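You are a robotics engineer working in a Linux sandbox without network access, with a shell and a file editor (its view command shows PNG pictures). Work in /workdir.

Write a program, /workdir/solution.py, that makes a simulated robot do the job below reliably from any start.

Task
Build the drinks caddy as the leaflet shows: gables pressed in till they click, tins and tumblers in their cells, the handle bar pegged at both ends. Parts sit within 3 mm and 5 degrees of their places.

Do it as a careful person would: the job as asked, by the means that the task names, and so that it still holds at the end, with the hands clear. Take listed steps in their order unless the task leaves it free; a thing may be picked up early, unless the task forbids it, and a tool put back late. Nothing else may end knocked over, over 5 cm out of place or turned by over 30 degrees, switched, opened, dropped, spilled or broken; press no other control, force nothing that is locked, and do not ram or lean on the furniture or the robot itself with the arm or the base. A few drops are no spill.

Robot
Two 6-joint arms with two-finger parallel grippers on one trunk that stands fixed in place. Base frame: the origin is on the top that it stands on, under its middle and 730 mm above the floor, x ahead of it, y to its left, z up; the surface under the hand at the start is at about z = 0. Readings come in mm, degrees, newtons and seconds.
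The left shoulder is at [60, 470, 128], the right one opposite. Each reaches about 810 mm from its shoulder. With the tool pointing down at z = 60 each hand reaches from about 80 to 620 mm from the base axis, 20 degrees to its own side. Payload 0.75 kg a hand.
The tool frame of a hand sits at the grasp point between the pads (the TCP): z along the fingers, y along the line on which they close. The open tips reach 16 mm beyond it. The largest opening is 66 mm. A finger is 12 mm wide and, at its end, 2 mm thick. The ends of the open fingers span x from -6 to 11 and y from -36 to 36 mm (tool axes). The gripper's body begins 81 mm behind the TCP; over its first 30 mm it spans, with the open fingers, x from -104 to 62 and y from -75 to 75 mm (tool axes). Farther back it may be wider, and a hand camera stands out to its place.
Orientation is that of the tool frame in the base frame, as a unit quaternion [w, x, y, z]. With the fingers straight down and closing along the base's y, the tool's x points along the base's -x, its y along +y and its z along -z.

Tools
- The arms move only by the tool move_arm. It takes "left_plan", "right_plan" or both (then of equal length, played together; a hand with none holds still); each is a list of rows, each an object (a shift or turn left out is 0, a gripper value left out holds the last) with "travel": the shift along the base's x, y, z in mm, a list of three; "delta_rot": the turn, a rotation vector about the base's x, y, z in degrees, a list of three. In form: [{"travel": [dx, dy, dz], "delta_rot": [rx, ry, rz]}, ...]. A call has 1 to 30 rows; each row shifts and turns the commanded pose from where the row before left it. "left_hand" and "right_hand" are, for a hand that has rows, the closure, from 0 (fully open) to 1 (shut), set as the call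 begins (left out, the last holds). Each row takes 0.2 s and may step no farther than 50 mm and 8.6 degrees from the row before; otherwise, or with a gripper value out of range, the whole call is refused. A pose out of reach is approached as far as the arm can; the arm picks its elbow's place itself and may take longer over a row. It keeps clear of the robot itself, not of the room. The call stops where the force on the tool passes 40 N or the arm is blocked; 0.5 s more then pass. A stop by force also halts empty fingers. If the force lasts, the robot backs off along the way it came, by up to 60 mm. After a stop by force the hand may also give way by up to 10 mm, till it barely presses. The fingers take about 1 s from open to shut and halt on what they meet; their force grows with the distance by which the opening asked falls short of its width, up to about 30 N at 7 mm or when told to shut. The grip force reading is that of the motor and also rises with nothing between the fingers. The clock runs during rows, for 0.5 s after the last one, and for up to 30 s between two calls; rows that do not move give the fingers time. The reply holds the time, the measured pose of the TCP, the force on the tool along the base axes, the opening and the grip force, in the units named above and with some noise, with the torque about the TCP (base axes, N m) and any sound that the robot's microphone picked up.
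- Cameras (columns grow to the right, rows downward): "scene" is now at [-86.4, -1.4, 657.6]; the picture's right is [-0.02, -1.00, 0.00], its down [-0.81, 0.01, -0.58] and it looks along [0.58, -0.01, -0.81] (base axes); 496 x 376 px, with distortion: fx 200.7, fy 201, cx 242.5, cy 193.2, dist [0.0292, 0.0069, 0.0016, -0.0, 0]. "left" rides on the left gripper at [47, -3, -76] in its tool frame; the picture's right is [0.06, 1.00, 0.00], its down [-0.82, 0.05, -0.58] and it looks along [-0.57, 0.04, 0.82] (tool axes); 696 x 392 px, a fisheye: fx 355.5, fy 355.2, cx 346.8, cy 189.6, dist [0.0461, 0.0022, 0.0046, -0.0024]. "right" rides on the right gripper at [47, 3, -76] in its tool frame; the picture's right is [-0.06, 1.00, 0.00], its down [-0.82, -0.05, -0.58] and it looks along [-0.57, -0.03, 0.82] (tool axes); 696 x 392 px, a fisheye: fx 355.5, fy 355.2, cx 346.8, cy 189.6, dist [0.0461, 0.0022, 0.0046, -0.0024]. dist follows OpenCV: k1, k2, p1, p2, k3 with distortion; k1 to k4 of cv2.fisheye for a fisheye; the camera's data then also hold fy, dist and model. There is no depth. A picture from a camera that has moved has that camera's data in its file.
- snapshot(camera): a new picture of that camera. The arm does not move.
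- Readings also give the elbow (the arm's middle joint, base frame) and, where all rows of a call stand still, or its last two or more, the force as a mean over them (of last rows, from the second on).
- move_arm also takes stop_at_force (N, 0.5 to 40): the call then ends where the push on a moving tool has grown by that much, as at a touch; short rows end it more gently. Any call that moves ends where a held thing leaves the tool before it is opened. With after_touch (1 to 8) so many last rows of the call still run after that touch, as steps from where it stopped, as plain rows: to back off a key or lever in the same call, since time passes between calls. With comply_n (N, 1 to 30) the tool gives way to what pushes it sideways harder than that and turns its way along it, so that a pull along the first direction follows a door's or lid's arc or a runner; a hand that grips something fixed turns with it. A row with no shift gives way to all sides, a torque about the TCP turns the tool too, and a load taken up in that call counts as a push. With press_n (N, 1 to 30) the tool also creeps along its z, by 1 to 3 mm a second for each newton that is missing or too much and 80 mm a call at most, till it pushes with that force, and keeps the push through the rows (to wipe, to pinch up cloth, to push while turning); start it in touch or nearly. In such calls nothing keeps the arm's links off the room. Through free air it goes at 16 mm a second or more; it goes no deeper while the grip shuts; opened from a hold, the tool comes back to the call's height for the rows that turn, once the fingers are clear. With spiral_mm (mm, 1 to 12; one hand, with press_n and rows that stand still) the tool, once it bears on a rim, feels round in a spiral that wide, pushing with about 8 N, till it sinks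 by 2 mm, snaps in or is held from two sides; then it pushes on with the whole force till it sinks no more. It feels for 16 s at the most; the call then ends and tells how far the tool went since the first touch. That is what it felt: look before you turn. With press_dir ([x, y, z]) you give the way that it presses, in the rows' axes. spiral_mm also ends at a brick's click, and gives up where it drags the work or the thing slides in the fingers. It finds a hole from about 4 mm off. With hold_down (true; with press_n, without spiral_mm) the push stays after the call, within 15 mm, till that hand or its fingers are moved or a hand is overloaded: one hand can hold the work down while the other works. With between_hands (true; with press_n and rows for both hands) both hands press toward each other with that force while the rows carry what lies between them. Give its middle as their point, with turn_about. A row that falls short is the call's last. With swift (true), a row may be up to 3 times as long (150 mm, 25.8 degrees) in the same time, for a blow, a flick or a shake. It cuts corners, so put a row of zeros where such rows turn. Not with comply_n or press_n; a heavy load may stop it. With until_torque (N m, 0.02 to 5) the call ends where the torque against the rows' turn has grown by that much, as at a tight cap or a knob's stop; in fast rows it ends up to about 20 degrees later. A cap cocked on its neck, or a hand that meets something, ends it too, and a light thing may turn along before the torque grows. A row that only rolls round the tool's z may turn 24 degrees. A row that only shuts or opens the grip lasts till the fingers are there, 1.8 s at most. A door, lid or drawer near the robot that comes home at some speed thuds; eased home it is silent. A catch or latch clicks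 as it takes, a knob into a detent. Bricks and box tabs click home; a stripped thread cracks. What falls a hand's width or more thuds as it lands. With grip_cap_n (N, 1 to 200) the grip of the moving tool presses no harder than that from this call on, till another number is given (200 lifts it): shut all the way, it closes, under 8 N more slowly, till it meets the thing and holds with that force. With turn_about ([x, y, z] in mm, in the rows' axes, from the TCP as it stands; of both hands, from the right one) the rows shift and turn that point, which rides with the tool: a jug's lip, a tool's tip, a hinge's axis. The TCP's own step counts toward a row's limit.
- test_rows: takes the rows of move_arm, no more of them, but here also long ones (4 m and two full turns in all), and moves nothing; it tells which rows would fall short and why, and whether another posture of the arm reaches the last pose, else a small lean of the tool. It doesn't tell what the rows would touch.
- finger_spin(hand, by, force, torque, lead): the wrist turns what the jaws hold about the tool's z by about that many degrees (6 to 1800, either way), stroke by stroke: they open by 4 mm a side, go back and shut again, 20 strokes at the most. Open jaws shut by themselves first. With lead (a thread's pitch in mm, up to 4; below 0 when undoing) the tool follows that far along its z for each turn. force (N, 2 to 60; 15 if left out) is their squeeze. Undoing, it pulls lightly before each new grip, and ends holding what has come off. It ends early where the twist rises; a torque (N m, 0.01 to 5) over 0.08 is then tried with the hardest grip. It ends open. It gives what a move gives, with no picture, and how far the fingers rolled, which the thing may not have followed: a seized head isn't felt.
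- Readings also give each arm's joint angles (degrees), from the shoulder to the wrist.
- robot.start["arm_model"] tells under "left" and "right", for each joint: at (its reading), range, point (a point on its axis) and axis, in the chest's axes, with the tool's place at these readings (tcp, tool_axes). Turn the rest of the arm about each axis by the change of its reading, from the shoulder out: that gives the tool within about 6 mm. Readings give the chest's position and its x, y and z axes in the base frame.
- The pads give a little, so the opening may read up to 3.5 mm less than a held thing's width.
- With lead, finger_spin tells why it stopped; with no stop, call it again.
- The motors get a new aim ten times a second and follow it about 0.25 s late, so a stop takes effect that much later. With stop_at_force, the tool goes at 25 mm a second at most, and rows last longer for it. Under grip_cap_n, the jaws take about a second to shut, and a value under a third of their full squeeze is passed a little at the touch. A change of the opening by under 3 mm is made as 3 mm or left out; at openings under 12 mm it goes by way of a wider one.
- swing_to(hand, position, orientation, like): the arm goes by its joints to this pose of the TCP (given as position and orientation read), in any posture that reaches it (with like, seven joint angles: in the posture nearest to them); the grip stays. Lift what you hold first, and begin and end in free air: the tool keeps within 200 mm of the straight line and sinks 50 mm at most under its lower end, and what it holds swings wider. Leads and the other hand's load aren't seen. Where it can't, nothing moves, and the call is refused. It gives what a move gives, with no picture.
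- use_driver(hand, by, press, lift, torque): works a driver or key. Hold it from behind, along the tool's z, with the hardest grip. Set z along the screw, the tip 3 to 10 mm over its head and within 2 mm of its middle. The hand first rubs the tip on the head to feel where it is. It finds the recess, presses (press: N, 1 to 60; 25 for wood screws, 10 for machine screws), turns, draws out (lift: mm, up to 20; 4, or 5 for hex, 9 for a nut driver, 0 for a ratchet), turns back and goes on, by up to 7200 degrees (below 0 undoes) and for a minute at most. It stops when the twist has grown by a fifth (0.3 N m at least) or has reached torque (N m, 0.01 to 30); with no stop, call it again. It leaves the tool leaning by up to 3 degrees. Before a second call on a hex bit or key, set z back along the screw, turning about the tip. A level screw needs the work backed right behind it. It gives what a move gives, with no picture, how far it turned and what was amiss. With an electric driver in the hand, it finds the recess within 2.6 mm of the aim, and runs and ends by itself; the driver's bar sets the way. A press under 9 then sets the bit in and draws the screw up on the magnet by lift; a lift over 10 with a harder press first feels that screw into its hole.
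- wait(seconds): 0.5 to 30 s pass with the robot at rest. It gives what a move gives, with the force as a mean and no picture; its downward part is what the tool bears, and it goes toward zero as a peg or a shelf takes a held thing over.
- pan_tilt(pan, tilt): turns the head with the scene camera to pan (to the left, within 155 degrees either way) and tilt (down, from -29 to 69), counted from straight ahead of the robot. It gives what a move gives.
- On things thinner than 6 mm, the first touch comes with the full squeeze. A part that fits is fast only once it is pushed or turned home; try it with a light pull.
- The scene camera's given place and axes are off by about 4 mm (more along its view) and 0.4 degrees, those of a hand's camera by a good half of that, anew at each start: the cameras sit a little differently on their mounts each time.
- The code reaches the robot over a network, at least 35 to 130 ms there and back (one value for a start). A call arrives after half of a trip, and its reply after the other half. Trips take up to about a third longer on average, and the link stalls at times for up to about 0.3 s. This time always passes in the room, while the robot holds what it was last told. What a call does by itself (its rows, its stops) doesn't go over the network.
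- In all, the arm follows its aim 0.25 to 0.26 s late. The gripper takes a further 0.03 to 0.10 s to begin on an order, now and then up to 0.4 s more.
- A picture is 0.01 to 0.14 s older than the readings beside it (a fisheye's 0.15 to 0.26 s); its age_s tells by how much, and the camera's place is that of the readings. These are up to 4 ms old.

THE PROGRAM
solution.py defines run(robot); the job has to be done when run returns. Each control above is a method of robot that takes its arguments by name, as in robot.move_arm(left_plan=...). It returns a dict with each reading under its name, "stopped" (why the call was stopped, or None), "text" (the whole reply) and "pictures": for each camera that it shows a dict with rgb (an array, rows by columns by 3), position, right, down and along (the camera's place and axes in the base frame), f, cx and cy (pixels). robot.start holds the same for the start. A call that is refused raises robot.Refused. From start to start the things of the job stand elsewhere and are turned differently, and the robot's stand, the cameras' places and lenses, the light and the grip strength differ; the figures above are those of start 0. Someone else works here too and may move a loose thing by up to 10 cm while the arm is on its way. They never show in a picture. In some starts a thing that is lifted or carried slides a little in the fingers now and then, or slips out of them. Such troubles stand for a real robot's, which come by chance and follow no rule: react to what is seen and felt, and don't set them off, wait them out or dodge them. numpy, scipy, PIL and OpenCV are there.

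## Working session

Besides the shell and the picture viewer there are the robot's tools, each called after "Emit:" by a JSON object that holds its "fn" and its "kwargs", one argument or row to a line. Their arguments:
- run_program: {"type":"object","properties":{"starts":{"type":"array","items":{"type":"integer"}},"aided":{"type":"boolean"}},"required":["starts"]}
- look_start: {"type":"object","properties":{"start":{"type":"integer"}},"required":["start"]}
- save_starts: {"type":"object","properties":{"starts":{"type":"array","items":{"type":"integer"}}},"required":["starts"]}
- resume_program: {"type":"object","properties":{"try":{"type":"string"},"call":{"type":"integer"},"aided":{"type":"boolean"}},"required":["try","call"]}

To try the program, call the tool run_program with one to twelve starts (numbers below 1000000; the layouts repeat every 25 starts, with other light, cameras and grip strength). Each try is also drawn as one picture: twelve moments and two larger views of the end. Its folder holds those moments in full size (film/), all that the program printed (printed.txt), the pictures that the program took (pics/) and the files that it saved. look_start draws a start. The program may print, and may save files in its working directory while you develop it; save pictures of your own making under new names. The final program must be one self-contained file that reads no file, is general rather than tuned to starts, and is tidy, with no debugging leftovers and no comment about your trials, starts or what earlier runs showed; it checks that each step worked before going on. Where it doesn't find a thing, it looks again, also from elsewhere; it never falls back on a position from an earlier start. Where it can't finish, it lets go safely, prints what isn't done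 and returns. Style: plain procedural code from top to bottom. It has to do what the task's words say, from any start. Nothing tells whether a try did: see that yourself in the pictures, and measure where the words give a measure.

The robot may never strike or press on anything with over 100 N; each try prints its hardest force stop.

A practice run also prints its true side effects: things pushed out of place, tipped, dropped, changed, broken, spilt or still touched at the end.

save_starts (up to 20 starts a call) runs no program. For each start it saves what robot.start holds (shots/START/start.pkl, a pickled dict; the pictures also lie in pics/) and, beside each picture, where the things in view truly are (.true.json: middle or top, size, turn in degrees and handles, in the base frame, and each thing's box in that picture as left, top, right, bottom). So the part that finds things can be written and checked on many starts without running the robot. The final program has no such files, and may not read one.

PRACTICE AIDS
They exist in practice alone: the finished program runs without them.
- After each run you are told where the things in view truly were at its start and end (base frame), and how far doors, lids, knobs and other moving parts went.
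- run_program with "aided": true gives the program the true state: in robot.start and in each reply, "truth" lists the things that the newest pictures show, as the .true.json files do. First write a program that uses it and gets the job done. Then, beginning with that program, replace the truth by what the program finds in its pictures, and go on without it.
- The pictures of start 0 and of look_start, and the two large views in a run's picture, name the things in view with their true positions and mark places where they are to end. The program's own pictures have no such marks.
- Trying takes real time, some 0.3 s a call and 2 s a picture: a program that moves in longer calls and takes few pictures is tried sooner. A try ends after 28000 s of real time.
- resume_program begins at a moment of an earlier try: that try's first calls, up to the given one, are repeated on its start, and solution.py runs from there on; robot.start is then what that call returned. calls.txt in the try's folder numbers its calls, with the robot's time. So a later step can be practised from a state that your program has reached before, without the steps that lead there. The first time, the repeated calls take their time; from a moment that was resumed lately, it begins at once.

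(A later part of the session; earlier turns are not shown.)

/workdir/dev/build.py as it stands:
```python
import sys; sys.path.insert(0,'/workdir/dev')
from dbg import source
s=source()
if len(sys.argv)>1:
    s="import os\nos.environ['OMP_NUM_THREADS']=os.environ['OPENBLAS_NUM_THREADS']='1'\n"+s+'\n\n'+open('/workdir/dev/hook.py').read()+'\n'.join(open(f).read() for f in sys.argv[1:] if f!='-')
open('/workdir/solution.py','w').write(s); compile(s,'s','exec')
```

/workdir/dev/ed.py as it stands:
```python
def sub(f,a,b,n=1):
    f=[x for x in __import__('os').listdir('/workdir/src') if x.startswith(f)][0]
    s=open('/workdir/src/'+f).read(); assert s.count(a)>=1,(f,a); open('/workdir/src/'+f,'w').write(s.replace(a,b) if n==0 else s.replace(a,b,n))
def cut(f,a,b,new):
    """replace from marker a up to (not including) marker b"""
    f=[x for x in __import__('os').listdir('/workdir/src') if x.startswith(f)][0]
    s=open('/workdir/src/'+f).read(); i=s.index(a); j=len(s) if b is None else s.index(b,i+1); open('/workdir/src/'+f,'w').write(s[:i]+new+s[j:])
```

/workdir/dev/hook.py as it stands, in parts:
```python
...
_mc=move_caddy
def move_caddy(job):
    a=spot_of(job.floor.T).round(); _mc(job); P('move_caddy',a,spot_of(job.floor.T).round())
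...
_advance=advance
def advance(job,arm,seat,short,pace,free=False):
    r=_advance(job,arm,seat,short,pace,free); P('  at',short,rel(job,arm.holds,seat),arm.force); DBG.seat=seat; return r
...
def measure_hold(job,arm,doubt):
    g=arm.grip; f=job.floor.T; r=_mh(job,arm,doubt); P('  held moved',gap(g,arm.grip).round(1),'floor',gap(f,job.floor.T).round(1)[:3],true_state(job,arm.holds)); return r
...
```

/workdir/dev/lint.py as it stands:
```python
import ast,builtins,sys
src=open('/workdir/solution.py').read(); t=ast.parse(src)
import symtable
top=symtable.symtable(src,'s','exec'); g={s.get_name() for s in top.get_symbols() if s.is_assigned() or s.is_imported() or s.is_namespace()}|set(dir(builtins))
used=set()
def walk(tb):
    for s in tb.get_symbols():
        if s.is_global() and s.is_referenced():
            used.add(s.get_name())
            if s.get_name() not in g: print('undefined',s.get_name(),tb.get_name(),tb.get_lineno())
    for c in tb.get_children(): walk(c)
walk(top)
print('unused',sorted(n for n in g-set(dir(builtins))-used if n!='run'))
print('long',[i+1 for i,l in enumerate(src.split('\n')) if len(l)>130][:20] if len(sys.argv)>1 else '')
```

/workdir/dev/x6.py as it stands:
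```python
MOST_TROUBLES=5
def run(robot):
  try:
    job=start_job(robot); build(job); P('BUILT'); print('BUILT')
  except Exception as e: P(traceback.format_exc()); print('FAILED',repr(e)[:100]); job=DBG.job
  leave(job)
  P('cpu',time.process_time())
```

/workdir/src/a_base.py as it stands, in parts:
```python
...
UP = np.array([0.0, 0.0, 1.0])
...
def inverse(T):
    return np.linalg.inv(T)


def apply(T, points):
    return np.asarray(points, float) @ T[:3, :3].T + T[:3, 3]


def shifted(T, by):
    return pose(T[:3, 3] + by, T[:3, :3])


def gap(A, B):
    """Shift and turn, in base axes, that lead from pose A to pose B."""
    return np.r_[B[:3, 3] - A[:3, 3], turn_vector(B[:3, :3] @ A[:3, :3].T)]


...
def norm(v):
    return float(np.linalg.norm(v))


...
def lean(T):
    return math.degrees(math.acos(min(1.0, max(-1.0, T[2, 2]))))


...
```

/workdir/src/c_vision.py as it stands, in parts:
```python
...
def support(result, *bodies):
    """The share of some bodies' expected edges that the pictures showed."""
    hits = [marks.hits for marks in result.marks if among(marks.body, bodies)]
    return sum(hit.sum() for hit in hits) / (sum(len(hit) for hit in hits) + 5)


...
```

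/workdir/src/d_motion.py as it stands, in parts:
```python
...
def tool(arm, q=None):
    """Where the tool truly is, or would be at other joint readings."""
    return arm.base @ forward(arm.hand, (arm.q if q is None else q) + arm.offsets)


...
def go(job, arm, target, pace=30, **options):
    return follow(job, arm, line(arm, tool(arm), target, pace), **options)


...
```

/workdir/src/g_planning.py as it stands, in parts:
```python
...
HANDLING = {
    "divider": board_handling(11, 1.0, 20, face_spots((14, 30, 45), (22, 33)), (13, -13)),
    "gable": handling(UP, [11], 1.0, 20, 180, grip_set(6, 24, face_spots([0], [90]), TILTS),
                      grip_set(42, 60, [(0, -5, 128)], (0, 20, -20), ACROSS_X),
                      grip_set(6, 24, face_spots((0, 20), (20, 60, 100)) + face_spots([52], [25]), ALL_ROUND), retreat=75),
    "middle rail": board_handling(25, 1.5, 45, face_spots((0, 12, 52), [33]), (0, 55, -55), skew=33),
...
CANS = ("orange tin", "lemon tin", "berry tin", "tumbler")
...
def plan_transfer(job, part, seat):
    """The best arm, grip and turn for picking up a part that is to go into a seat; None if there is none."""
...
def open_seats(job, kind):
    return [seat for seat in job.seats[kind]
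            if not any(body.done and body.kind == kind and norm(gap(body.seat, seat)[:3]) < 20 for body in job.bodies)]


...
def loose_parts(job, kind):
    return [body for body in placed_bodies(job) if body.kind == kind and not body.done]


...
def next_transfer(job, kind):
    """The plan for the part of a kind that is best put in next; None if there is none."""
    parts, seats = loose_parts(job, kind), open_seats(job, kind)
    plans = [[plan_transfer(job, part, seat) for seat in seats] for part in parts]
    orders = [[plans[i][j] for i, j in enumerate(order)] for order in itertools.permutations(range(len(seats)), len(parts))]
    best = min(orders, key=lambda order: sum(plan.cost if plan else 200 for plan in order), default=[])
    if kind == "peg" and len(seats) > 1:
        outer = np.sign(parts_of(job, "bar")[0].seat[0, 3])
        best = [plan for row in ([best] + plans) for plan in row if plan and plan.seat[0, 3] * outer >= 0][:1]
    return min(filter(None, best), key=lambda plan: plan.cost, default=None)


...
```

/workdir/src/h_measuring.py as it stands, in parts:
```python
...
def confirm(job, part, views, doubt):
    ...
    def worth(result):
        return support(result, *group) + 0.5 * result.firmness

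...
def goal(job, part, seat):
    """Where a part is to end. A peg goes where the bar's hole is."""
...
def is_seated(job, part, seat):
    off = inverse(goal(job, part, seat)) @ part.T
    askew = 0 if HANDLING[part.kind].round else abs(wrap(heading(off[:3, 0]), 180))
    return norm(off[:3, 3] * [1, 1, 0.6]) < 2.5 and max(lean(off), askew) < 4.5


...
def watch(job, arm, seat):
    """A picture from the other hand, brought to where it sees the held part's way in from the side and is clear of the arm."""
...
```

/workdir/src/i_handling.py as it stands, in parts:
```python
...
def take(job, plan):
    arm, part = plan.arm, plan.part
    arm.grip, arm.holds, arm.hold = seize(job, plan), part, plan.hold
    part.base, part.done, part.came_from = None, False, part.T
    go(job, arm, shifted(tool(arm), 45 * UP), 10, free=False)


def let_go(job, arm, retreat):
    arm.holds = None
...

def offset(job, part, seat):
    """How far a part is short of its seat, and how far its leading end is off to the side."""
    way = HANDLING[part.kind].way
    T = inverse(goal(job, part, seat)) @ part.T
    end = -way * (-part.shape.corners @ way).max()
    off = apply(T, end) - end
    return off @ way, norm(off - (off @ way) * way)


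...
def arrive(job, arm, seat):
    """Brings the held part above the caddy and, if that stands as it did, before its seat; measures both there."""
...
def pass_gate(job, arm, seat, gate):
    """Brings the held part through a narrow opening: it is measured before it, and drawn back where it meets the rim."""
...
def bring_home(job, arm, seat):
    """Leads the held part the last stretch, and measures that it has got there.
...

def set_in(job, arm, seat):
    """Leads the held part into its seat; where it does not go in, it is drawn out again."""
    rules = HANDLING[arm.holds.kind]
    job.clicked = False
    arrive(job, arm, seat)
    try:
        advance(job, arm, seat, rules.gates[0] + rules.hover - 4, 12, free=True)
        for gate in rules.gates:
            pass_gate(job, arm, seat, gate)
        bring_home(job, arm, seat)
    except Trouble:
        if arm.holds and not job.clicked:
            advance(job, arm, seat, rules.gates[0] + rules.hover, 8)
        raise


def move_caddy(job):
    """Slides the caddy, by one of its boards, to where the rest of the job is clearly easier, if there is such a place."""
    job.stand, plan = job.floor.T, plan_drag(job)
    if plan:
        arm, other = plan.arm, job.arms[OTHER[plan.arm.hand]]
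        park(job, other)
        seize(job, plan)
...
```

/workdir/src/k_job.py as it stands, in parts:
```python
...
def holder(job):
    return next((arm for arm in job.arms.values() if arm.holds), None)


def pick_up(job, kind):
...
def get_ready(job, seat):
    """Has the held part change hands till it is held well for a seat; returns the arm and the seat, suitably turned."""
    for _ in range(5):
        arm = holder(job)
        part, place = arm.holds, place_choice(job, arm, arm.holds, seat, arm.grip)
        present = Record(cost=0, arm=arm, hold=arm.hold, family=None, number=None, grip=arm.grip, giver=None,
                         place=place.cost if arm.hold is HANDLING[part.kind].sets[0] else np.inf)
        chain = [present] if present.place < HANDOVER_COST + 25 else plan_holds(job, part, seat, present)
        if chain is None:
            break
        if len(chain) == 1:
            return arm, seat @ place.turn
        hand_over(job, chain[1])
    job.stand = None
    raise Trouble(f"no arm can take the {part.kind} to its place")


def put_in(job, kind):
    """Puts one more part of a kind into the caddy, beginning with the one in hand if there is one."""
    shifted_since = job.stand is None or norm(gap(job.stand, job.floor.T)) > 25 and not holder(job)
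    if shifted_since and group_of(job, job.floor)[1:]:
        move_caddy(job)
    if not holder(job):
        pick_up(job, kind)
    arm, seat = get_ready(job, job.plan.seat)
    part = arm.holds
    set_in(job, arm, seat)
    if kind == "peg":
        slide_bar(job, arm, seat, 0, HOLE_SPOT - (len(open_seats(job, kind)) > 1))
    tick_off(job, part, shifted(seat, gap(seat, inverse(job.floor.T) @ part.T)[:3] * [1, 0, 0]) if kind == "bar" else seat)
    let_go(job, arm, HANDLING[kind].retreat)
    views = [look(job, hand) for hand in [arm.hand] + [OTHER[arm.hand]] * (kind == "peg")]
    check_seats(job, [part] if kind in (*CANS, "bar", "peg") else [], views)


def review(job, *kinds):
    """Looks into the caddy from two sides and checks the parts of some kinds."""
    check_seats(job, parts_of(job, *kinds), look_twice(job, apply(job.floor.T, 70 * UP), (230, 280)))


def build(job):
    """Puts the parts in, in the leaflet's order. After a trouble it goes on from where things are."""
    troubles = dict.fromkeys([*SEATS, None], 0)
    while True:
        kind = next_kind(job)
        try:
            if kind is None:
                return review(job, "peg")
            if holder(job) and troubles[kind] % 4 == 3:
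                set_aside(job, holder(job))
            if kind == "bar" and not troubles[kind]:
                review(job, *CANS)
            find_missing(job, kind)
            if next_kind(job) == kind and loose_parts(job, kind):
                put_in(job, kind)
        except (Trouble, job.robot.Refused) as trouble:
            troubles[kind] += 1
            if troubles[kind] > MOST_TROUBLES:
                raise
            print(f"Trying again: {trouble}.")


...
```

```bash
cd /workdir && python - <<'E'
import sys; sys.path.insert(0,'dev')
from ed import *
sub('h','support(result, *group) + 0.5 * result.firmness','support(result, *group) + result.firmness')
sub('h','''    return norm(off[:3, 3] * [1, 1, 0.6]) < 2.5 and max(lean(off), askew) < 4.5
''','''    return norm(off[:3, 3] * [1, 1, 0.6]) < (2.2 if part.kind in CANS else 2.5) and max(lean(off), askew) < 4.5


def offset(job, part, seat):
    """How far a part is short of its seat, and how far its leading end is off to the side."""
    way = HANDLING[part.kind].way
    T = inverse(goal(job, part, seat)) @ part.T
    end = -way * (-part.shape.corners @ way).max()
    off = apply(T, end) - end
    return off @ way, norm(off - (off @ way) * way)


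def entered_seat(job, part):
    """The open seat, turned as a part is, through whose last opening that part has got; None if there is none."""
    rules = HANDLING[part.kind]
    for seat in open_seats(job, part.kind):
        seat = min(seat @ rules.turns, key=lambda T: norm(gap(job.floor.T @ T, part.T)[3:]))
        short, aside = offset(job, part, seat)
        if abs(short) < rules.gates[-1] - 3 and aside < 8 and norm(gap(job.floor.T @ seat, part.T)[3:]) < 15:
            return seat
    return None
''')
cut('i','def offset(job','def advance(','')
sub('i','''    go(job, arm, shifted(tool(arm), 45 * UP), 10, free=False)


def let_go''','''    if entered_seat(job, part) is None:
        go(job, arm, shifted(tool(arm), 45 * UP), 10, free=False)


def let_go''')
cut('i','def set_in(','def move_caddy','''def set_in(job, arm, seat):
    """Leads the held part into its seat, or further home; where it does not go in, it is drawn out again."""
    rules, entered = HANDLING[arm.holds.kind], entered_seat(job, arm.holds) is not None
    job.clicked = False
    if entered:
        watch(job, arm, job.floor.T @ seat)
        measure_hold(job, arm, 2)
    else:
        arrive(job, arm, seat)
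    try:
        if not entered:
            advance(job, arm, seat, rules.gates[0] + rules.hover - 4, 12, free=True)
            for gate in rules.gates:
                pass_gate(job, arm, seat, gate)
        bring_home(job, arm, seat)
    except Trouble:
        if arm.holds and not job.clicked:
            advance(job, arm, seat, rules.gates[0] + rules.hover, 8)
        raise


''')
sub('g','''    parts, seats = loose_parts(job, kind), open_seats(job, kind)
    plans = [[plan_transfer''','''    parts, seats = loose_parts(job, kind), open_seats(job, kind)
    for part in parts:
        if (seat := entered_seat(job, part)) is not None and (plan := plan_transfer(job, part, seat)):
            return plan
    plans = [[plan_transfer''')
sub('k','''    for _ in range(5):
        arm = holder(job)
        part, place''','''    if (entered := entered_seat(job, holder(job).holds)) is not None:
        return holder(job), entered
    for _ in range(5):
        arm = holder(job)
        part, place''')
sub('k','''    if not holder(job):
        pick_up(job, kind)
''','''    if not holder(job):
        if kind == "bar":
            review(job, *CANS)
        pick_up(job, kind)
''')
sub('k','''            if kind == "bar" and not troubles[kind]:
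                review(job, *CANS)
''','')
sub('k','return review(job, "peg")','return review(job, *CANS, "bar", "peg")')
E
grep -n "set_in\|offset(" dev/hook.py | head; sed -n 110,140p dev/hook.py | cut -c1-250; cat dev/x7.py
```

```text
    P('grasp',part.kind,arm.hand,hold.width,(part.T[:3,3]).round(1),'lean %.0f'%lean(part.T),'tool',(part.T@grip)[:3,2]); g=_grasp(job,arm,part,hold,grip); P('  got',gap(grip,g).round(1),arm.opening); return g
def true_state(job,part):
    th=job.robot.last.get('truth')
    if not th: return ''
    if isinstance(th,dict): th=th.get('things') or sum(th.values(),[])
    c=apply(part.T,(part.shape.low+part.shape.high)/2); t=min(th,key=lambda t:norm(c-t['centre']))
    return 'TRUE %s %s tilt %s believed %s'%(t['name'],t['centre'],t['tilt'],c.round(1))
_cs=check_seats
def check_seats(job,parts,views):
    try: _cs(job,parts,views)
    finally:
        if parts and job.floor.T is not None: P('seats',[(b.kind[:3],b.T is not None and (b.T-goal(job,b,b.seat))[:3,3].round(1).tolist()) for b in parts])

def upgrade(job):
    for k,v in dict(stand=job.floor.T,clicked=False,empty_spots=[]).items(): vars(job).setdefault(k,v)
    for b in job.bodies: vars(b).setdefault('came_from',None)

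_fm=find_missing
def find_missing(job,kind):
    try: _fm(job,kind)
    except Trouble as t: P('TROUBLE',kind,t,'find'); raise
_sb=slide_bar
def slide_bar(job,arm,seat,short,distance):
    b=parts_of(job,'bar')[0]; x=b.seat[0,3]; _sb(job,arm,seat,short,distance); P('  slide bar %.1f -> %.1f'%(x,b.seat[0,3]),arm.force)
_mb=measure_bar
def measure_bar(job,views):
    b=parts_of(job,'bar')[0]; x=b.seat[0,3]; _mb(job,views); P('  bar %.1f -> %.1f'%(x,b.seat[0,3]))
_so=sweep_out
def sweep_out(job,peg,plan):
    P('SWEEP',plan.arm.hand,round(plan.cost),plan.poses[1][:3,3].round(),plan.poses[-2][:3,3].round()); _so(job,peg,plan)
def run(robot):
    job=start_job(robot); arm=holder(job); seat=job.plan.seat
    seat=min((seat@t for t in HANDLING['divider'].turns),key=lambda s:norm(rel(job,arm.holds,s)[3:]))
    P(rel(job,arm.holds,seat),arm.force)
    r=send(job,arm,[],10,press_n=6,spiral_mm=4,press_dir=[0,0,-1]); lose_command(arm)
    P(rel(job,arm.holds,seat),arm.force)
    measure_hold(job,arm,1.5); P(rel(job,arm.holds,seat))
```

```bash
cd /workdir && python - <<'E'
import sys; sys.path.insert(0,'dev')
from ed import *
sub('k','review(job, *CANS, "bar", "peg")','review(job, *CANS, "peg")')
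E
python dev/lint.py; python dev/build.py dev/x6.py
```

```text
unused ['FINGER', 'FINGERTIP', 'RIM_SECTION', 'angle']
long 
```

Emit:
{"fn": "run_program", "kwargs": {
  "starts": [125,126,127,128,129,130,132,136,138,140,142,145]
}}

```text
start 125: the program ran to its end; ended at 1542 s after 777 calls; force stops 0; side effects: none; picture: runs/043_start125/film.png
truly, at the start (base frame, mm): caddy floor middle [196.0, 36.0, 6.0], turned 177.0 degrees; divider middle [141.0, 242.0, 41.0], turned -99.0 degrees; side rail middle [155.0, -209.0, 35.0], turned -92.0 degrees; handle peg middle [270.0, -195.0, 18.0], turned -3.0 degrees; divider middle [134.0, 197.0, 41.0], turned -99.0 degrees; side rail middle [200.0, -210.0, 35.0], turned -92.0 degrees; handle peg middle [315.0, -269.0, 26.0], turned -180.0 degrees; middle rail middle [245.0, -211.0, 35.0], turned -92.0 degrees; handle bar middle [425.0, -28.0, 8.0], turned -117.0 degrees; orange powder tin middle [554.0, 280.0, 44.0], turned -34.0 degrees; steel tumbler middle [448.0, -196.0, 42.0], turned -24.0 degrees; lemon powder tin middle [416.0, 171.0, 44.0], turned -154.0 degrees; steel tumbler middle [453.0, -287.0, 42.0], turned 87.0 degrees; berry powder tin middle [312.0, 287.0, 44.0], turned -35.0 degrees; steel tumbler middle [358.0, -410.0, 42.0], turned 135.0 degrees; gable middle [156.0, 330.0, 89.0], turned -99.0 degrees
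truly, at the end (base frame, mm): caddy floor middle [256.0, 42.0, 6.0], turned -123.0 degrees; divider middle [274.0, 69.0, 32.0], turned 57.0 degrees; side rail middle [201.0, 78.0, 37.0], turned -123.0 degrees; handle peg middle [316.0, 134.0, 148.0], turned 67.0 degrees; divider middle [238.0, 14.0, 32.0], turned 57.0 degrees; side rail middle [311.0, 5.0, 37.0], turned -123.0 degrees; handle peg middle [195.0, -51.0, 148.0], turned 115.0 degrees; middle rail middle [256.0, 42.0, 37.0], turned -123.0 degrees; handle bar middle [256.0, 41.0, 140.0], turned -123.0 degrees; orange powder tin middle [192.0, 4.0, 56.0], turned -94.0 degrees; steel tumbler middle [321.0, 78.0, 54.0], turned -21.0 degrees; lemon powder tin middle [228.0, 59.0, 56.0], turned -180.0 degrees; steel tumbler middle [283.0, 23.0, 54.0], turned 111.0 degrees; berry powder tin middle [264.0, 113.0, 56.0], turned -146.0 degrees; steel tumbler middle [247.0, -31.0, 54.0], turned 139.0 degrees; gable middle [201.0, -41.0, 80.0], turned 56.0 degrees
Trying again: no arm can get at the peg.
Trying again: no arm can get at the peg.
Trying again: no arm can get at the peg.
Trying again: no arm can get at the peg.
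BUILT

start 126: the program ran to its end; ended at 1530 s after 790 calls; force stops 0; side effects: none; picture: runs/043_start126/film.png
truly, at the start (base frame, mm): caddy floor middle [256.0, 7.0, 6.0], turned -158.0 degrees; divider middle [228.0, 238.0, 41.0], turned -102.0 degrees; side rail middle [126.0, -258.0, 35.0], turned -92.0 degrees; handle peg middle [381.0, -292.0, 26.0], turned 34.0 degrees; divider middle [219.0, 194.0, 41.0], turned -102.0 degrees; side rail middle [171.0, -259.0, 35.0], turned -92.0 degrees; handle peg middle [265.0, -292.0, 40.0], turned 88.0 degrees; middle rail middle [216.0, -260.0, 35.0], turned -92.0 degrees; handle bar middle [452.0, -31.0, 8.0], turned -99.0 degrees; orange powder tin middle [462.0, 298.0, 44.0], turned 59.0 degrees; steel tumbler middle [401.0, -212.0, 42.0], turned 91.0 degrees; lemon powder tin middle [403.0, 210.0, 44.0], turned -41.0 degrees; steel tumbler middle [445.0, -287.0, 42.0], turned 0.0 degrees; berry powder tin middle [350.0, 415.0, 44.0], turned 18.0 degrees; steel tumbler middle [539.0, -355.0, 42.0], turned -4.0 degrees; gable middle [246.0, 326.0, 89.0], turned -102.0 degrees
truly, at the end (base frame, mm): caddy floor middle [261.0, -24.0, 6.0], turned -81.0 degrees; divider middle [256.0, 9.0, 32.0], turned 99.0 degrees; side rail middle [196.0, -34.0, 37.0], turned 99.0 degrees; handle peg middle [278.0, -134.0, 148.0], turned -160.0 degrees; divider middle [267.0, -57.0, 32.0], turned -81.0 degrees; side rail middle [327.0, -14.0, 37.0], turned -81.0 degrees; handle peg middle [243.0, 86.0, 148.0], turned 52.0 degrees; middle rail middle [262.0, -24.0, 37.0], turned -80.0 degrees; handle bar middle [261.0, -23.0, 140.0], turned -81.0 degrees; orange powder tin middle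 [240.0, -95.0, 56.0], turned 108.0 degrees; steel tumbler middle [303.0, -85.0, 54.0], turned -130.0 degrees; lemon powder tin middle [229.0, -30.0, 56.0], turned 0.0 degrees; steel tumbler middle [293.0, -20.0, 54.0], turned -176.0 degrees; berry powder tin middle [219.0, 38.0, 56.0], turned 131.0 degrees; steel tumbler middle [282.0, 46.0, 54.0], turned -142.0 degrees; gable middle [246.0, 74.0, 80.0], turned 99.0 degrees
Trying again: the tumbler is off its place.
Trying again: the caddy does not show where it should.
Trying again: the caddy is not where it was.
Trying again: the tumbler has turned in the fingers.
Trying again: the bar is not where it was.
Trying again: the peg is gone from its place.
BUILT

start 127: the program ran to its end; ended at 1435 s after 752 calls; force stops 0; side effects: none; picture: runs/043_start127/film.png
truly, at the start (base frame, mm): caddy floor middle [283.0, 25.0, 6.0], turned -92.0 degrees; divider middle [329.0, 314.0, 41.0], turned -96.0 degrees; side rail middle [202.0, -231.0, 35.0], turned -93.0 degrees; handle peg middle [372.0, -210.0, 26.0], turned -68.0 degrees; divider middle [325.0, 269.0, 41.0], turned -96.0 degrees; side rail middle [247.0, -233.0, 35.0], turned -93.0 degrees; handle peg middle [340.0, -268.0, 40.0], turned 87.0 degrees; middle rail middle [292.0, -236.0, 35.0], turned -93.0 degrees; handle bar middle [407.0, 47.0, 8.0], turned -89.0 degrees; orange powder tin middle [509.0, 313.0, 44.0], turned -83.0 degrees; steel tumbler middle [484.0, -56.0, 42.0], turned 22.0 degrees; lemon powder tin middle [469.0, 234.0, 44.0], turned -17.0 degrees; steel tumbler middle [429.0, -144.0, 42.0], turned 75.0 degrees; berry powder tin middle [544.0, 400.0, 44.0], turned 131.0 degrees; steel tumbler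 middle [566.0, -322.0, 42.0], turned 78.0 degrees; gable middle [338.0, 403.0, 89.0], turned -96.0 degrees
truly, at the end (base frame, mm): caddy floor middle [202.0, 42.0, 6.0], turned -113.0 degrees; divider middle [215.0, 73.0, 32.0], turned -113.0 degrees; side rail middle [263.0, 16.0, 37.0], turned -113.0 degrees; handle peg middle [158.0, -61.0, 148.0], turned -155.0 degrees; divider middle [189.0, 12.0, 32.0], turned -113.0 degrees; side rail middle [141.0, 68.0, 37.0], turned -113.0 degrees; handle peg middle [245.0, 144.0, 148.0], turned 82.0 degrees; middle rail middle [202.0, 42.0, 37.0], turned -113.0 degrees; handle bar middle [202.0, 42.0, 140.0], turned -113.0 degrees; orange powder tin middle [146.0, -7.0, 56.0], turned 156.0 degrees; steel tumbler middle [258.0, 89.0, 54.0], turned 67.0 degrees; lemon powder tin middle [171.0, 55.0, 56.0], turned -159.0 degrees; steel tumbler middle [207.0, -32.0, 54.0], turned -85.0 degrees; berry powder tin middle [198.0, 115.0, 56.0], turned -41.0 degrees; steel tumbler middle [234.0, 30.0, 54.0], turned 168.0 degrees; gable middle [163.0, -49.0, 80.0], turned -113.0 degrees
Trying again: the divider slipped out of the fingers.
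Trying again: the gable is gone from its place.
Trying again: the tumbler is off its place.
Trying again: the tumbler is off its place.
BUILT

start 128: the program ran to its end; ended at 1137 s after 608 calls; force stops 0; side effects: none; picture: runs/043_start128/film.png
truly, at the start (base frame, mm): caddy floor middle [261.0, 191.0, 6.0], turned -124.0 degrees; divider middle [307.0, 467.0, 41.0], turned -67.0 degrees; side rail middle [155.0, -90.0, 35.0], turned -79.0 degrees; handle peg middle [395.0, -49.0, 26.0], turned 154.0 degrees; divider middle [324.0, 426.0, 41.0], turned -67.0 degrees; side rail middle [199.0, -82.0, 35.0], turned -79.0 degrees; handle peg middle [310.0, -116.0, 40.0], turned -130.0 degrees; middle rail middle [243.0, -73.0, 35.0], turned -79.0 degrees; handle bar middle [457.0, 204.0, 8.0], turned 102.0 degrees; orange powder tin middle [476.0, 465.0, 44.0], turned 164.0 degrees; steel tumbler middle [487.0, 22.0, 42.0], turned 85.0 degrees; lemon powder tin middle [487.0, 377.0, 44.0], turned -165.0 degrees; steel tumbler middle [413.0, -175.0, 42.0], turned 83.0 degrees; berry powder tin middle [472.0, 618.0, 44.0], turned 138.0 degrees; steel tumbler middle [619.0, -127.0, 42.0], turned -111.0 degrees; gable middle [272.0, 550.0, 89.0], turned -67.0 degrees
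truly, at the end (base frame, mm): caddy floor middle [218.0, 56.0, 6.0], turned 90.0 degrees; divider middle [218.0, 22.0, 32.0], turned -90.0 degrees; side rail middle [284.0, 56.0, 37.0], turned -90.0 degrees; handle peg middle [395.0, -49.0, 26.0], turned 154.0 degrees; divider middle [218.0, 89.0, 32.0], turned 90.0 degrees; side rail middle [152.0, 55.0, 37.0], turned -90.0 degrees; handle peg middle [221.0, -177.0, 40.0], turned -97.0 degrees; middle rail middle [217.0, 55.0, 37.0], turned -90.0 degrees; handle bar middle [457.0, 204.0, 8.0], turned 102.0 degrees; orange powder tin middle [254.0, 120.0, 56.0], turned 173.0 degrees; steel tumbler middle [183.0, -12.0, 54.0], turned 72.0 degrees; lemon powder tin middle [247.0, 56.0, 56.0], turned -39.0 degrees; steel tumbler middle [186.0, 49.0, 54.0], turned -16.0 degrees; berry powder tin middle [255.0, -13.0, 56.0], turned 129.0 degrees; steel tumbler middle [190.0, 116.0, 54.0], turned -14.0 degrees; gable middle [218.0, -44.0, 80.0], turned -90.0 degrees
Trying again: the tumbler is off its place.
Trying again: the caddy does not show where it should.
Trying again: the tumbler slipped out of the fingers.
Trying again: the tumbler is not where it was.
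Trying again: the fingers met something on their way to the tumbler.
FAILED Trouble('the fingers met something on their way to the tumbler')

start 129: the program ran to its end; ended at 1332 s after 721 calls; force stops 0; side effects: none; picture: runs/043_start129/film.png
truly, at the start (base frame, mm): caddy floor middle [259.0, 29.0, 6.0], turned 92.0 degrees; divider middle [233.0, 284.0, 41.0], turned -109.0 degrees; side rail middle [176.0, -250.0, 35.0], turned -69.0 degrees; handle peg middle [261.0, -150.0, 18.0], turned 9.0 degrees; divider middle [218.0, 241.0, 41.0], turned -109.0 degrees; side rail middle [217.0, -233.0, 35.0], turned -69.0 degrees; handle peg middle [289.0, -206.0, 40.0], turned 167.0 degrees; middle rail middle [259.0, -217.0, 35.0], turned -69.0 degrees; handle bar middle [415.0, 70.0, 8.0], turned -70.0 degrees; orange powder tin middle [401.0, 252.0, 44.0], turned 42.0 degrees; steel tumbler middle [423.0, -167.0, 42.0], turned -59.0 degrees; lemon powder tin middle [484.0, 267.0, 44.0], turned 179.0 degrees; steel tumbler middle [444.0, -256.0, 42.0], turned 145.0 degrees; berry powder tin middle [442.0, 484.0, 44.0], turned 121.0 degrees; steel tumbler middle [430.0, -388.0, 42.0], turned 12.0 degrees; gable middle [262.0, 369.0, 89.0], turned -109.0 degrees
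truly, at the end (base frame, mm): caddy floor middle [196.0, 46.0, 6.0], turned 69.0 degrees; divider middle [207.0, 77.0, 32.0], turned 70.0 degrees; side rail middle [134.0, 69.0, 37.0], turned -111.0 degrees; handle peg middle [235.0, 150.0, 148.0], turned -165.0 degrees; divider middle [184.0, 15.0, 32.0], turned 70.0 degrees; side rail middle [258.0, 23.0, 37.0], turned -111.0 degrees; handle peg middle [156.0, -58.0, 148.0], turned 99.0 degrees; middle rail middle [195.0, 46.0, 37.0], turned 69.0 degrees; handle bar middle [195.0, 46.0, 140.0], turned -111.0 degrees; orange powder tin middle [141.0, -5.0, 56.0], turned -80.0 degrees; steel tumbler middle [250.0, 95.0, 54.0], turned -78.0 degrees; lemon powder tin middle [166.0, 57.0, 56.0], turned 37.0 degrees; steel tumbler middle [202.0, -28.0, 54.0], turned 6.0 degrees; berry powder tin middle [189.0, 120.0, 56.0], turned 92.0 degrees; steel tumbler middle [227.0, 34.0, 54.0], turned 3.0 degrees; gable middle [231.0, 139.0, 80.0], turned -111.0 degrees
Trying again: the middle rail slipped out of the fingers.
Trying again: the tumbler is not where it was.
Trying again: the tumbler is off its place.
BUILT

start 130: the program ran to its end; ended at 514 s after 218 calls; force stops 1, the hardest at 40 N; side effects: none; picture: runs/043_start130/film.png
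truly, at the start (base frame, mm): caddy floor middle [263.0, 2.0, 6.0], turned 1.0 degrees; divider middle [165.0, 247.0, 41.0], turned -66.0 degrees; side rail middle [210.0, -261.0, 35.0], turned -97.0 degrees; handle peg middle [352.0, -249.0, 40.0], turned 83.0 degrees; divider middle [184.0, 206.0, 41.0], turned -66.0 degrees; side rail middle [254.0, -267.0, 35.0], turned -97.0 degrees; handle peg middle [305.0, -403.0, 26.0], turned 176.0 degrees; middle rail middle [299.0, -272.0, 35.0], turned -97.0 degrees; handle bar middle [418.0, -42.0, 8.0], turned -95.0 degrees; orange powder tin middle [330.0, 212.0, 44.0], turned -76.0 degrees; steel tumbler middle [491.0, -187.0, 42.0], turned 90.0 degrees; lemon powder tin middle [407.0, 221.0, 44.0], turned -96.0 degrees; steel tumbler middle [496.0, -278.0, 42.0], turned -127.0 degrees; berry powder tin middle [407.0, 324.0, 44.0], turned -31.0 degrees; steel tumbler middle [461.0, -449.0, 42.0], turned -74.0 degrees; gable middle [128.0, 329.0, 89.0], turned -66.0 degrees
truly, at the end (base frame, mm): caddy floor middle [249.0, 0.0, 6.0], turned 68.0 degrees; divider middle [262.0, 30.0, 32.0], turned 68.0 degrees; side rail middle [210.0, -261.0, 35.0], turned -97.0 degrees; handle peg middle [352.0, -249.0, 40.0], turned 83.0 degrees; divider middle [237.0, -31.0, 32.0], turned 68.0 degrees; side rail middle [254.0, -267.0, 35.0], turned -97.0 degrees; handle peg middle [305.0, -403.0, 26.0], turned 176.0 degrees; middle rail middle [299.0, -272.0, 35.0], turned -97.0 degrees; handle bar middle [418.0, -42.0, 8.0], turned -95.0 degrees; orange powder tin middle [330.0, 212.0, 44.0], turned -76.0 degrees; steel tumbler middle [491.0, -187.0, 42.0], turned 90.0 degrees; lemon powder tin middle [407.0, 221.0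, 44.0], turned -96.0 degrees; steel tumbler middle [496.0, -278.0, 42.0], turned -127.0 degrees; berry powder tin middle [407.0, 324.0, 44.0], turned -31.0 degrees; steel tumbler middle [461.0, -449.0, 42.0], turned -74.0 degrees; gable middle [287.0, 92.0, 80.0], turned 68.0 degrees
Trying again: the gable does not show in the fingers.
Trying again: the gable does not show in the fingers.
Trying again: the left arm was stopped on its way.
Trying again: the gable is gone from its place.
Trying again: no arm can get at the gable.
FAILED Trouble('no arm can get at the gable')

start 132: the program ran to its end; ended at 1295 s after 665 calls; force stops 0; side effects: none; picture: runs/043_start132/film.png
truly, at the start (base frame, mm): caddy floor middle [194.0, 34.0, 6.0], turned 171.0 degrees; divider middle [198.0, 267.0, 41.0], turned -115.0 degrees; side rail middle [185.0, -266.0, 35.0], turned -95.0 degrees; handle peg middle [308.0, -206.0, 18.0], turned 170.0 degrees; divider middle [179.0, 226.0, 41.0], turned -115.0 degrees; side rail middle [229.0, -270.0, 35.0], turned -95.0 degrees; handle peg middle [329.0, -334.0, 40.0], turned -66.0 degrees; middle rail middle [274.0, -274.0, 35.0], turned -95.0 degrees; handle bar middle [460.0, 6.0, 8.0], turned -76.0 degrees; orange powder tin middle [393.0, 188.0, 44.0], turned 159.0 degrees; steel tumbler middle [451.0, -187.0, 42.0], turned 64.0 degrees; lemon powder tin middle [477.0, 198.0, 44.0], turned -84.0 degrees; steel tumbler middle [552.0, -295.0, 42.0], turned -117.0 degrees; berry powder tin middle [400.0, 305.0, 44.0], turned -62.0 degrees; steel tumbler middle [450.0, -337.0, 42.0], turned -73.0 degrees; gable middle [237.0, 348.0, 89.0], turned -115.0 degrees
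truly, at the end (base frame, mm): caddy floor middle [230.0, 5.0, 6.0], turned -114.0 degrees; divider middle [243.0, 35.0, 32.0], turned 66.0 degrees; side rail middle [170.0, 31.0, 37.0], turned -114.0 degrees; handle peg middle [184.0, -97.0, 148.0], turned 112.0 degrees; divider middle [217.0, -26.0, 32.0], turned -114.0 degrees; side rail middle [290.0, -22.0, 37.0], turned -114.0 degrees; handle peg middle [275.0, 106.0, 148.0], turned 46.0 degrees; middle rail middle [230.0, 4.0, 37.0], turned -113.0 degrees; handle bar middle [230.0, 4.0, 140.0], turned -114.0 degrees; orange powder tin middle [173.0, -42.0, 56.0], turned 149.0 degrees; steel tumbler middle [233.0, -68.0, 54.0], turned -172.0 degrees; lemon powder tin middle [199.0, 19.0, 56.0], turned 152.0 degrees; steel tumbler middle [287.0, 52.0, 54.0], turned -6.0 degrees; berry powder tin middle [225.0, 78.0, 56.0], turned 65.0 degrees; steel tumbler middle [261.0, -8.0, 54.0], turned -7.0 degrees; gable middle [270.0, 96.0, 80.0], turned 66.0 degrees
Trying again: the floor is not where it was.
Trying again: the tumbler is not where it was.
BUILT

start 136: the program ran to its end; ended at 1829 s after 930 calls; force stops 0; side effects: none; picture: runs/043_start136/film.png
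truly, at the start (base frame, mm): caddy floor middle [178.0, -13.0, 6.0], turned -103.0 degrees; divider middle [203.0, 224.0, 41.0], turned -115.0 degrees; side rail middle [212.0, -336.0, 35.0], turned -55.0 degrees; handle peg middle [310.0, -232.0, 40.0], turned 125.0 degrees; divider middle [184.0, 184.0, 41.0], turned -115.0 degrees; side rail middle [249.0, -310.0, 35.0], turned -55.0 degrees; handle peg middle [311.0, -284.0, 33.0], turned 66.0 degrees; middle rail middle [285.0, -286.0, 35.0], turned -55.0 degrees; handle bar middle [410.0, 18.0, 8.0], turned -139.0 degrees; orange powder tin middle [369.0, 304.0, 44.0], turned -38.0 degrees; steel tumbler middle [450.0, -184.0, 42.0], turned -74.0 degrees; lemon powder tin middle [355.0, 196.0, 44.0], turned 105.0 degrees; steel tumbler middle [566.0, -283.0, 42.0], turned -161.0 degrees; berry powder tin middle [392.0, 437.0, 44.0], turned -14.0 degrees; steel tumbler middle [522.0, -391.0, 42.0], turned -20.0 degrees; gable middle [242.0, 306.0, 89.0], turned -115.0 degrees
truly, at the end (base frame, mm): caddy floor middle [146.0, -164.0, 6.0], turned -128.0 degrees; divider middle [166.0, -138.0, 32.0], turned -128.0 degrees; side rail middle [198.0, -204.0, 37.0], turned -128.0 degrees; handle peg middle [214.0, -76.0, 148.0], turned -151.0 degrees; divider middle [125.0, -190.0, 32.0], turned -128.0 degrees; side rail middle [94.0, -123.0, 37.0], turned -128.0 degrees; handle peg middle [77.0, -251.0, 148.0], turned -44.0 degrees; middle rail middle [146.0, -163.0, 37.0], turned -128.0 degrees; handle bar middle [145.0, -164.0, 140.0], turned -128.0 degrees; orange powder tin middle [79.0, -196.0, 56.0], turned -45.0 degrees; steel tumbler middle [131.0, -235.0, 54.0], turned 32.0 degrees; lemon powder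 tin middle [120.0, -144.0, 56.0], turned 112.0 degrees; steel tumbler middle [213.0, -133.0, 54.0], turned -91.0 degrees; berry powder tin middle [161.0, -92.0, 56.0], turned 131.0 degrees; steel tumbler middle [171.0, -184.0, 54.0], turned -81.0 degrees; gable middle [84.0, -242.0, 80.0], turned 52.0 degrees
Trying again: the gable has slid in the fingers.
Trying again: the gable has slid in the fingers.
Trying again: a pose is out of the left arm's reach.
Trying again: the tumbler is not where it was.
Trying again: the tumbler slipped out of the fingers.
Trying again: the bar does not go home.
Trying again: the caddy does not show where it should.
Trying again: the caddy is not where it was.
Trying again: the peg is gone from its place.
Trying again: the fingers met something on their way to the peg.
BUILT

start 138: the program ran to its end; ended at 1418 s after 665 calls; force stops 0; side effects: none; picture: runs/043_start138/film.png
truly, at the start (base frame, mm): caddy floor middle [235.0, 75.0, 6.0], turned -107.0 degrees; divider middle [283.0, 332.0, 41.0], turned -106.0 degrees; side rail middle [128.0, -218.0, 35.0], turned -77.0 degrees; handle peg middle [269.0, -128.0, 18.0], turned -136.0 degrees; divider middle [271.0, 289.0, 41.0], turned -106.0 degrees; side rail middle [171.0, -208.0, 35.0], turned -77.0 degrees; handle peg middle [236.0, -170.0, 18.0], turned -169.0 degrees; middle rail middle [215.0, -197.0, 35.0], turned -77.0 degrees; handle bar middle [434.0, 72.0, 8.0], turned 97.0 degrees; orange powder tin middle [462.0, 380.0, 44.0], turned 166.0 degrees; steel tumbler middle [408.0, -149.0, 42.0], turned 46.0 degrees; lemon powder tin middle [466.0, 263.0, 44.0], turned 171.0 degrees; steel tumbler middle [506.0, -206.0, 42.0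], turned -42.0 degrees; berry powder tin middle [404.0, 593.0, 44.0], turned -24.0 degrees; steel tumbler middle [362.0, -328.0, 42.0], turned 125.0 degrees; gable middle [309.0, 418.0, 89.0], turned -106.0 degrees
truly, at the end (base frame, mm): 
Trying again: the middle rail has slid in the fingers.
Trying again: the berry tin is gone from its place.
Trying again: the berry tin does not show in the fingers.
Trying again: the berry tin does not show in the fingers.
Trying again: the berry tin is gone from its place.
Trying again: no berry tin is to be found.
FAILED Trouble('no berry tin is to be found')

start 140: the program ran to its end; ended at 700 s after 359 calls; force stops 0; side effects: none; picture: runs/043_start140/film.png
truly, at the start (base frame, mm): caddy floor middle [224.0, 24.0, 6.0], turned -4.0 degrees; divider middle [253.0, 247.0, 41.0], turned -110.0 degrees; side rail middle [152.0, -266.0, 35.0], turned -74.0 degrees; handle peg middle [278.0, -199.0, 40.0], turned 106.0 degrees; divider middle [237.0, 205.0, 41.0], turned -110.0 degrees; side rail middle [195.0, -254.0, 35.0], turned -74.0 degrees; handle peg middle [295.0, -257.0, 40.0], turned 106.0 degrees; middle rail middle [238.0, -242.0, 35.0], turned -74.0 degrees; handle bar middle [485.0, 25.0, 8.0], turned -86.0 degrees; orange powder tin middle [496.0, 292.0, 44.0], turned 3.0 degrees; steel tumbler middle [408.0, -73.0, 42.0], turned -168.0 degrees; lemon powder tin middle [404.0, 159.0, 44.0], turned 118.0 degrees; steel tumbler middle [434.0, -210.0, 42.0], turned -94.0 degrees; berry powder tin middle [453.0, 408.0, 44.0], turned -135.0 degrees; steel tumbler middle [566.0, -328.0, 42.0], turned -70.0 degrees; gable middle [284.0, 332.0, 89.0], turned -110.0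 degrees
truly, at the end (base frame, mm): caddy floor middle [303.0, -281.0, 63.0], turned 91.0 degrees; divider middle [303.0, -265.0, 101.0], turned 92.0 degrees; side rail middle [150.0, -267.0, 35.0], turned -74.0 degrees; handle peg middle [277.0, -199.0, 40.0], turned 106.0 degrees; divider middle [304.0, -323.0, 68.0], turned -88.0 degrees; side rail middle [370.0, -294.0, 90.0], turned -89.0 degrees; middle rail middle [303.0, -297.0, 90.0], turned -88.0 degrees; handle bar middle [485.0, 25.0, 8.0], turned -86.0 degrees; orange powder tin middle [496.0, 292.0, 44.0], turned 3.0 degrees; steel tumbler middle [408.0, -73.0, 42.0], turned -168.0 degrees; lemon powder tin middle [404.0, 159.0, 44.0], turned 118.0 degrees; steel tumbler middle [434.0, -210.0, 42.0], turned -94.0 degrees; berry powder tin middle [453.0, 408.0, 44.0], turned -135.0 degrees; steel tumbler middle [566.0, -328.0, 42.0], turned -70.0 degrees; gable middle [302.0, -231.0, 176.0], turned -89.0 degrees; gable middle [306.0, -404.0, 78.0], turned 92.0 degrees
Trying again: the side rail does not go home.
Trying again: the caddy is not where it was.
Trying again: the caddy is not to be seen.
Trying again: the caddy is not to be seen.
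Trying again: the caddy is not to be seen.
FAILED Trouble('the caddy is not to be seen')

start 142: the program ran to its end; ended at 1243 s after 667 calls; force stops 0; side effects: none; picture: runs/043_start142/film.png
truly, at the start (base frame, mm): caddy floor middle [222.0, 101.0, 6.0], turned 139.0 degrees; divider middle [264.0, 325.0, 41.0], turned -85.0 degrees; side rail middle [147.0, -211.0, 35.0], turned -89.0 degrees; handle peg middle [305.0, -149.0, 18.0], turned 96.0 degrees; divider middle [268.0, 280.0, 41.0], turned -85.0 degrees; side rail middle [192.0, -211.0, 35.0], turned -89.0 degrees; handle peg middle [324.0, -214.0, 27.0], turned -78.0 degrees; middle rail middle [237.0, -210.0, 35.0], turned -89.0 degrees; handle bar middle [459.0, 119.0, 8.0], turned -80.0 degrees; orange powder tin middle [417.0, 399.0, 44.0], turned 119.0 degrees; steel tumbler middle [414.0, -102.0, 42.0], turned 115.0 degrees; lemon powder tin middle [426.0, 300.0, 44.0], turned 146.0 degrees; steel tumbler middle [373.0, -210.0, 42.0], turned 102.0 degrees; berry powder tin middle [378.0, 561.0, 44.0], turned -34.0 degrees; steel tumbler middle [546.0, -178.0, 42.0], turned -109.0 degrees; gable middle [256.0, 415.0, 89.0], turned -85.0 degrees
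truly, at the end (base frame, mm): caddy floor middle [211.0, 36.0, 6.0], turned 73.0 degrees; divider middle [201.0, 5.0, 32.0], turned -107.0 degrees; side rail middle [147.0, 56.0, 37.0], turned -107.0 degrees; handle peg middle [243.0, 142.0, 148.0], turned 178.0 degrees; divider middle [220.0, 68.0, 32.0], turned -107.0 degrees; side rail middle [274.0, 17.0, 37.0], turned -107.0 degrees; handle peg middle [177.0, -70.0, 148.0], turned 165.0 degrees; middle rail middle [211.0, 37.0, 37.0], turned -107.0 degrees; handle bar middle [210.0, 36.0, 140.0], turned -107.0 degrees; orange powder tin middle [160.0, -18.0, 56.0], turned 115.0 degrees; steel tumbler middle [243.0, 27.0, 54.0], turned 129.0 degrees; lemon powder tin middle [179.0, 46.0, 56.0], turned -9.0 degrees; steel tumbler middle [222.0, -35.0, 54.0], turned -143.0 degrees; berry powder tin middle [198.0, 108.0, 56.0], turned -164.0 degrees; steel tumbler middle [262.0, 89.0, 54.0], turned -69.0 degrees; gable middle [240.0, 132.0, 80.0], turned -107.0 degrees
Trying again: the peg has turned in the fingers.
BUILT

start 145: the program ran to its end; ended at 1242 s after 659 calls; force stops 0; side effects: none; picture: runs/043_start145/film.png
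truly, at the start (base frame, mm): caddy floor middle [222.0, 67.0, 6.0], turned 96.0 degrees; divider middle [284.0, 295.0, 41.0], turned -74.0 degrees; side rail middle [131.0, -277.0, 35.0], turned -58.0 degrees; handle peg middle [330.0, -129.0, 26.0], turned -30.0 degrees; divider middle [297.0, 251.0, 41.0], turned -74.0 degrees; side rail middle [170.0, -254.0, 35.0], turned -58.0 degrees; handle peg middle [266.0, -229.0, 40.0], turned 122.0 degrees; middle rail middle [208.0, -230.0, 35.0], turned -58.0 degrees; handle bar middle [475.0, 58.0, 8.0], turned 82.0 degrees; orange powder tin middle [481.0, 369.0, 44.0], turned -72.0 degrees; steel tumbler middle [382.0, 12.0, 42.0], turned 2.0 degrees; lemon powder tin middle [374.0, 99.0, 44.0], turned 79.0 degrees; steel tumbler middle [457.0, -182.0, 42.0], turned -153.0 degrees; berry powder tin middle [349.0, 516.0, 44.0], turned -12.0 degrees; steel tumbler middle [525.0, -297.0, 42.0], turned 165.0 degrees; gable middle [259.0, 381.0, 89.0], turned -74.0 degrees
truly, at the end (base frame, mm): caddy floor middle [225.0, 68.0, 6.0], turned 95.0 degrees; divider middle [222.0, 101.0, 32.0], turned -85.0 degrees; side rail middle [291.0, 73.0, 37.0], turned 95.0 degrees; handle peg middle [217.0, 178.0, 148.0], turned -39.0 degrees; divider middle [228.0, 35.0, 32.0], turned 95.0 degrees; side rail middle [159.0, 63.0, 37.0], turned 95.0 degrees; handle peg middle [234.0, -43.0, 148.0], turned 65.0 degrees; middle rail middle [225.0, 68.0, 37.0], turned -85.0 degrees; handle bar middle [225.0, 67.0, 140.0], turned 94.0 degrees; orange powder tin middle [253.0, 138.0, 56.0], turned 117.0 degrees; steel tumbler middle [187.0, 130.0, 54.0], turned 102.0 degrees; lemon powder tin middle [258.0, 70.0, 56.0], turned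 -30.0 degrees; steel tumbler middle [197.0, 0.0, 54.0], turned 168.0 degrees; berry powder tin middle [263.0, 4.0, 56.0], turned 141.0 degrees; steel tumbler middle [192.0, 66.0, 54.0], turned -154.0 degrees; gable middle [233.0, -31.0, 80.0], turned 95.0 degrees
Trying again: a pose is out of the left arm's reach.
Trying again: the bar is not where it was.
BUILT
```

```bash
cd /workdir && grep -n "==== side rail" runs/043_start140/log.txt; ./lg 043_start140 "==== side rail" 62
```

```text
166:[261 521] ==== side rail
211:[313 611] ==== side rail
[261 521] ==== side rail
[261 521] plan ('right', 14) 0.1s
[263 526] fit 68 confirm ra:48 si:69 si:85 all:59 err 1.6 firm 0.51
[265 529] fit 69 confirm ra:32 si:92 si:79 all:58 err 0.9 firm 0.40
[265 529] grasp side rail right 6 [195.5 -252.8 10 ] lean 1 tool [-0 -0.01 -1 ]
[270 537] got [0.1 -0 -0.6 -0 -0.1 0 ] 4.9
[274 549] fit 70 check_caddy all:72 err 0.6 firm 0.63
[277 556] fit 71 confirm all:84 err 1.4 firm 0.72
[280 559] fit 72 measure_hold si:89 all:85 err 1.4 firm 0.78
[280 559] held moved [1.1 -0.2 2.3 0 0.2 0.2] floor [0.5 0.6 0.5] 
[281 561] at 66 [-0.7 -0.8 65.3 -0.2 -0.1 -0.1] [-0.4 -0.4 -1.6]
[282 563] at 33 [1.4 -0.8 34.8 0.1 -0.4 -0.1] [0.9 1.9 3.5]
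[284 563] fit 73 measure_hold si:75 all:83 err 1.6 firm 0.53
[284 563] held moved [0.1 0.1 0.9 -0.1 0.4 -0.1] floor [0.2 0.3 -0.3] 
[285 565] at 29.5 [0.8 -0 29.7 0 -0.1 -0.1] [-5.5 -12.5 -2.4]
[286 566] at 27 [0.1 -0.3 27.1 -0 0.1 0.1] [2.1 3 4.5]
[287 568] at 19 [-0.3 -0.2 21.3 -0 0.1 0.1] [0 -0.7 3.9]
[288 570] at -1.5 [0.1 -0.2 8.9 0.1 -0.3 0.2] [0.2 -1.4 17.5]
[290 570] fit 74 measure_hold si:76 all:85 err 1.8 firm 0.62
[290 570] held moved [0.2 0 -0.4 -0.1 2.6 -0.1] floor [0.5 0.7 0.1] 
[291 573] at 5 [-0.5 0.1 9 0 -0.4 0.1] [-6.2 -13.4 1.8]
[292 574] at -1.5 [-0.4 -0.1 8.2 0.1 -0.6 0.1] [-1.2 0.1 17 ]
[293 577] bear [-0 -0 -5] [-0.3 -0.1 7.6 0.2 -0.8 -0 ] [-2.9 -5.2 7.3]
[294 580] bear [-0 -0 -10] [0.1 -0.1 7 0.3 -1.1 -0 ] [4.6 8.6 18.9]
[295 582] bear [0 0 0] [0.1 -0 6.6 0.5 -1.1 0.1] [1.8 3.8 4.8]
[297 582] fit 75 measure_hold si:70 all:83 err 1.2 firm 0.51
[297 582] held moved [0.6 -0 -0.2 -0.1 1.6 0 ] floor [0.2 0.3 -0.1] 
[298 584] at 5 [-0.6 -0.1 6.8 0.1 -0.1 -0 ] [-5.8 -14.4 0.6]
[299 586] at -1.5 [-0.4 -0.3 6.2 -0.1 -0.5 0 ] [2.8 2.7 17.4]
[300 589] bear [-0 -0 -5] [-0.3 -0.4 5.5 0 -0.9 0 ] [5.6 9.5 15 ]
[301 591] bear [-0 -0 -10] [0 -0.2 4.9 -0 -0.9 0 ] [-1.5 -4.7 11.6]
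[302 594] bear [0 0 0] [0.1 -0.1 4.5 0 -0.9 0 ] [-0.3 1.1 4.2]
[304 594] fit 76 measure_hold si:77 all:83 err 1.2 firm 0.75
[304 594] held moved [0.1 0 -0.7 0.1 1.3 -0 ] floor [0.4 0 -0 ] 
[305 596] at 5 [-0.6 0.2 5.1 0.1 -0.4 -0 ] [-6 -11.6 -2.9]
[306 598] at -1.5 [0 0 4.9 0.2 -0.5 0 ] [-4 -7.2 8.3]
[307 600] bear [-0 -0 -5] [0.3 0.1 4.5 0.4 -0.6 0 ] [-1.2 0.7 9 ]
[308 603] bear [-0 -0 -10] [0.4 0.1 3.5 0.4 -0.6 0 ] [-0.6 -0.4 12.4]
[309 606] bear [0 0 0] [0.4 0.1 3.2 0.4 -0.5 0 ] [-2.9 -6.4 2.3]
[311 606] fit 77 measure_hold si:59 all:81 err 1.2 firm 0.47
[311 606] held moved [0.2 -0 -0.1 0.1 1.1 0.1] floor [0.1 0.8 0.2] 
[312 608] at 5 [-0.7 -0.3 3 0.2 -0.3 0 ] [-3.6 -9 -1.2]
[313 611] at 70 [-1.5 -0.5 63.1 -0.2 0.6 -0.1] [-0.4 -3.8 -9.2]
[313 611] TROUBLE side rail the side rail does not go home ['set_in', 'bring_home']
[313 611] checkpoint 313
[313 611] ==== side rail
[315 613] fit 78 check_caddy all:20 err 1.3 firm 0.10
[315 613] TROUBLE side rail the caddy is not where it was ['set_in', 'arrive', 'check_caddy']
[315 613] checkpoint 315
[326 634] TROUBLE side rail the caddy is not to be seen find
[341 666] TROUBLE side rail the caddy is not to be seen find
[350 683] TROUBLE side rail the caddy is not to be seen find
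[359 700] TROUBLE side rail the caddy is not to be seen find
[359 700] Traceback (most recent call last):
 File "solution.py", line 2845, in run
 job=start_job(robot); build(job); P('BUILT'); print('BUILT')
 File "solution.py", line 2670, in build
 find_missing(job, kind)
 File "solution.py", line 2831, in find_missing
 try: _fm(job,kind)
 File "solution.py", line 2570, in find_missing
 raise Trouble("the caddy is not to be seen")
```

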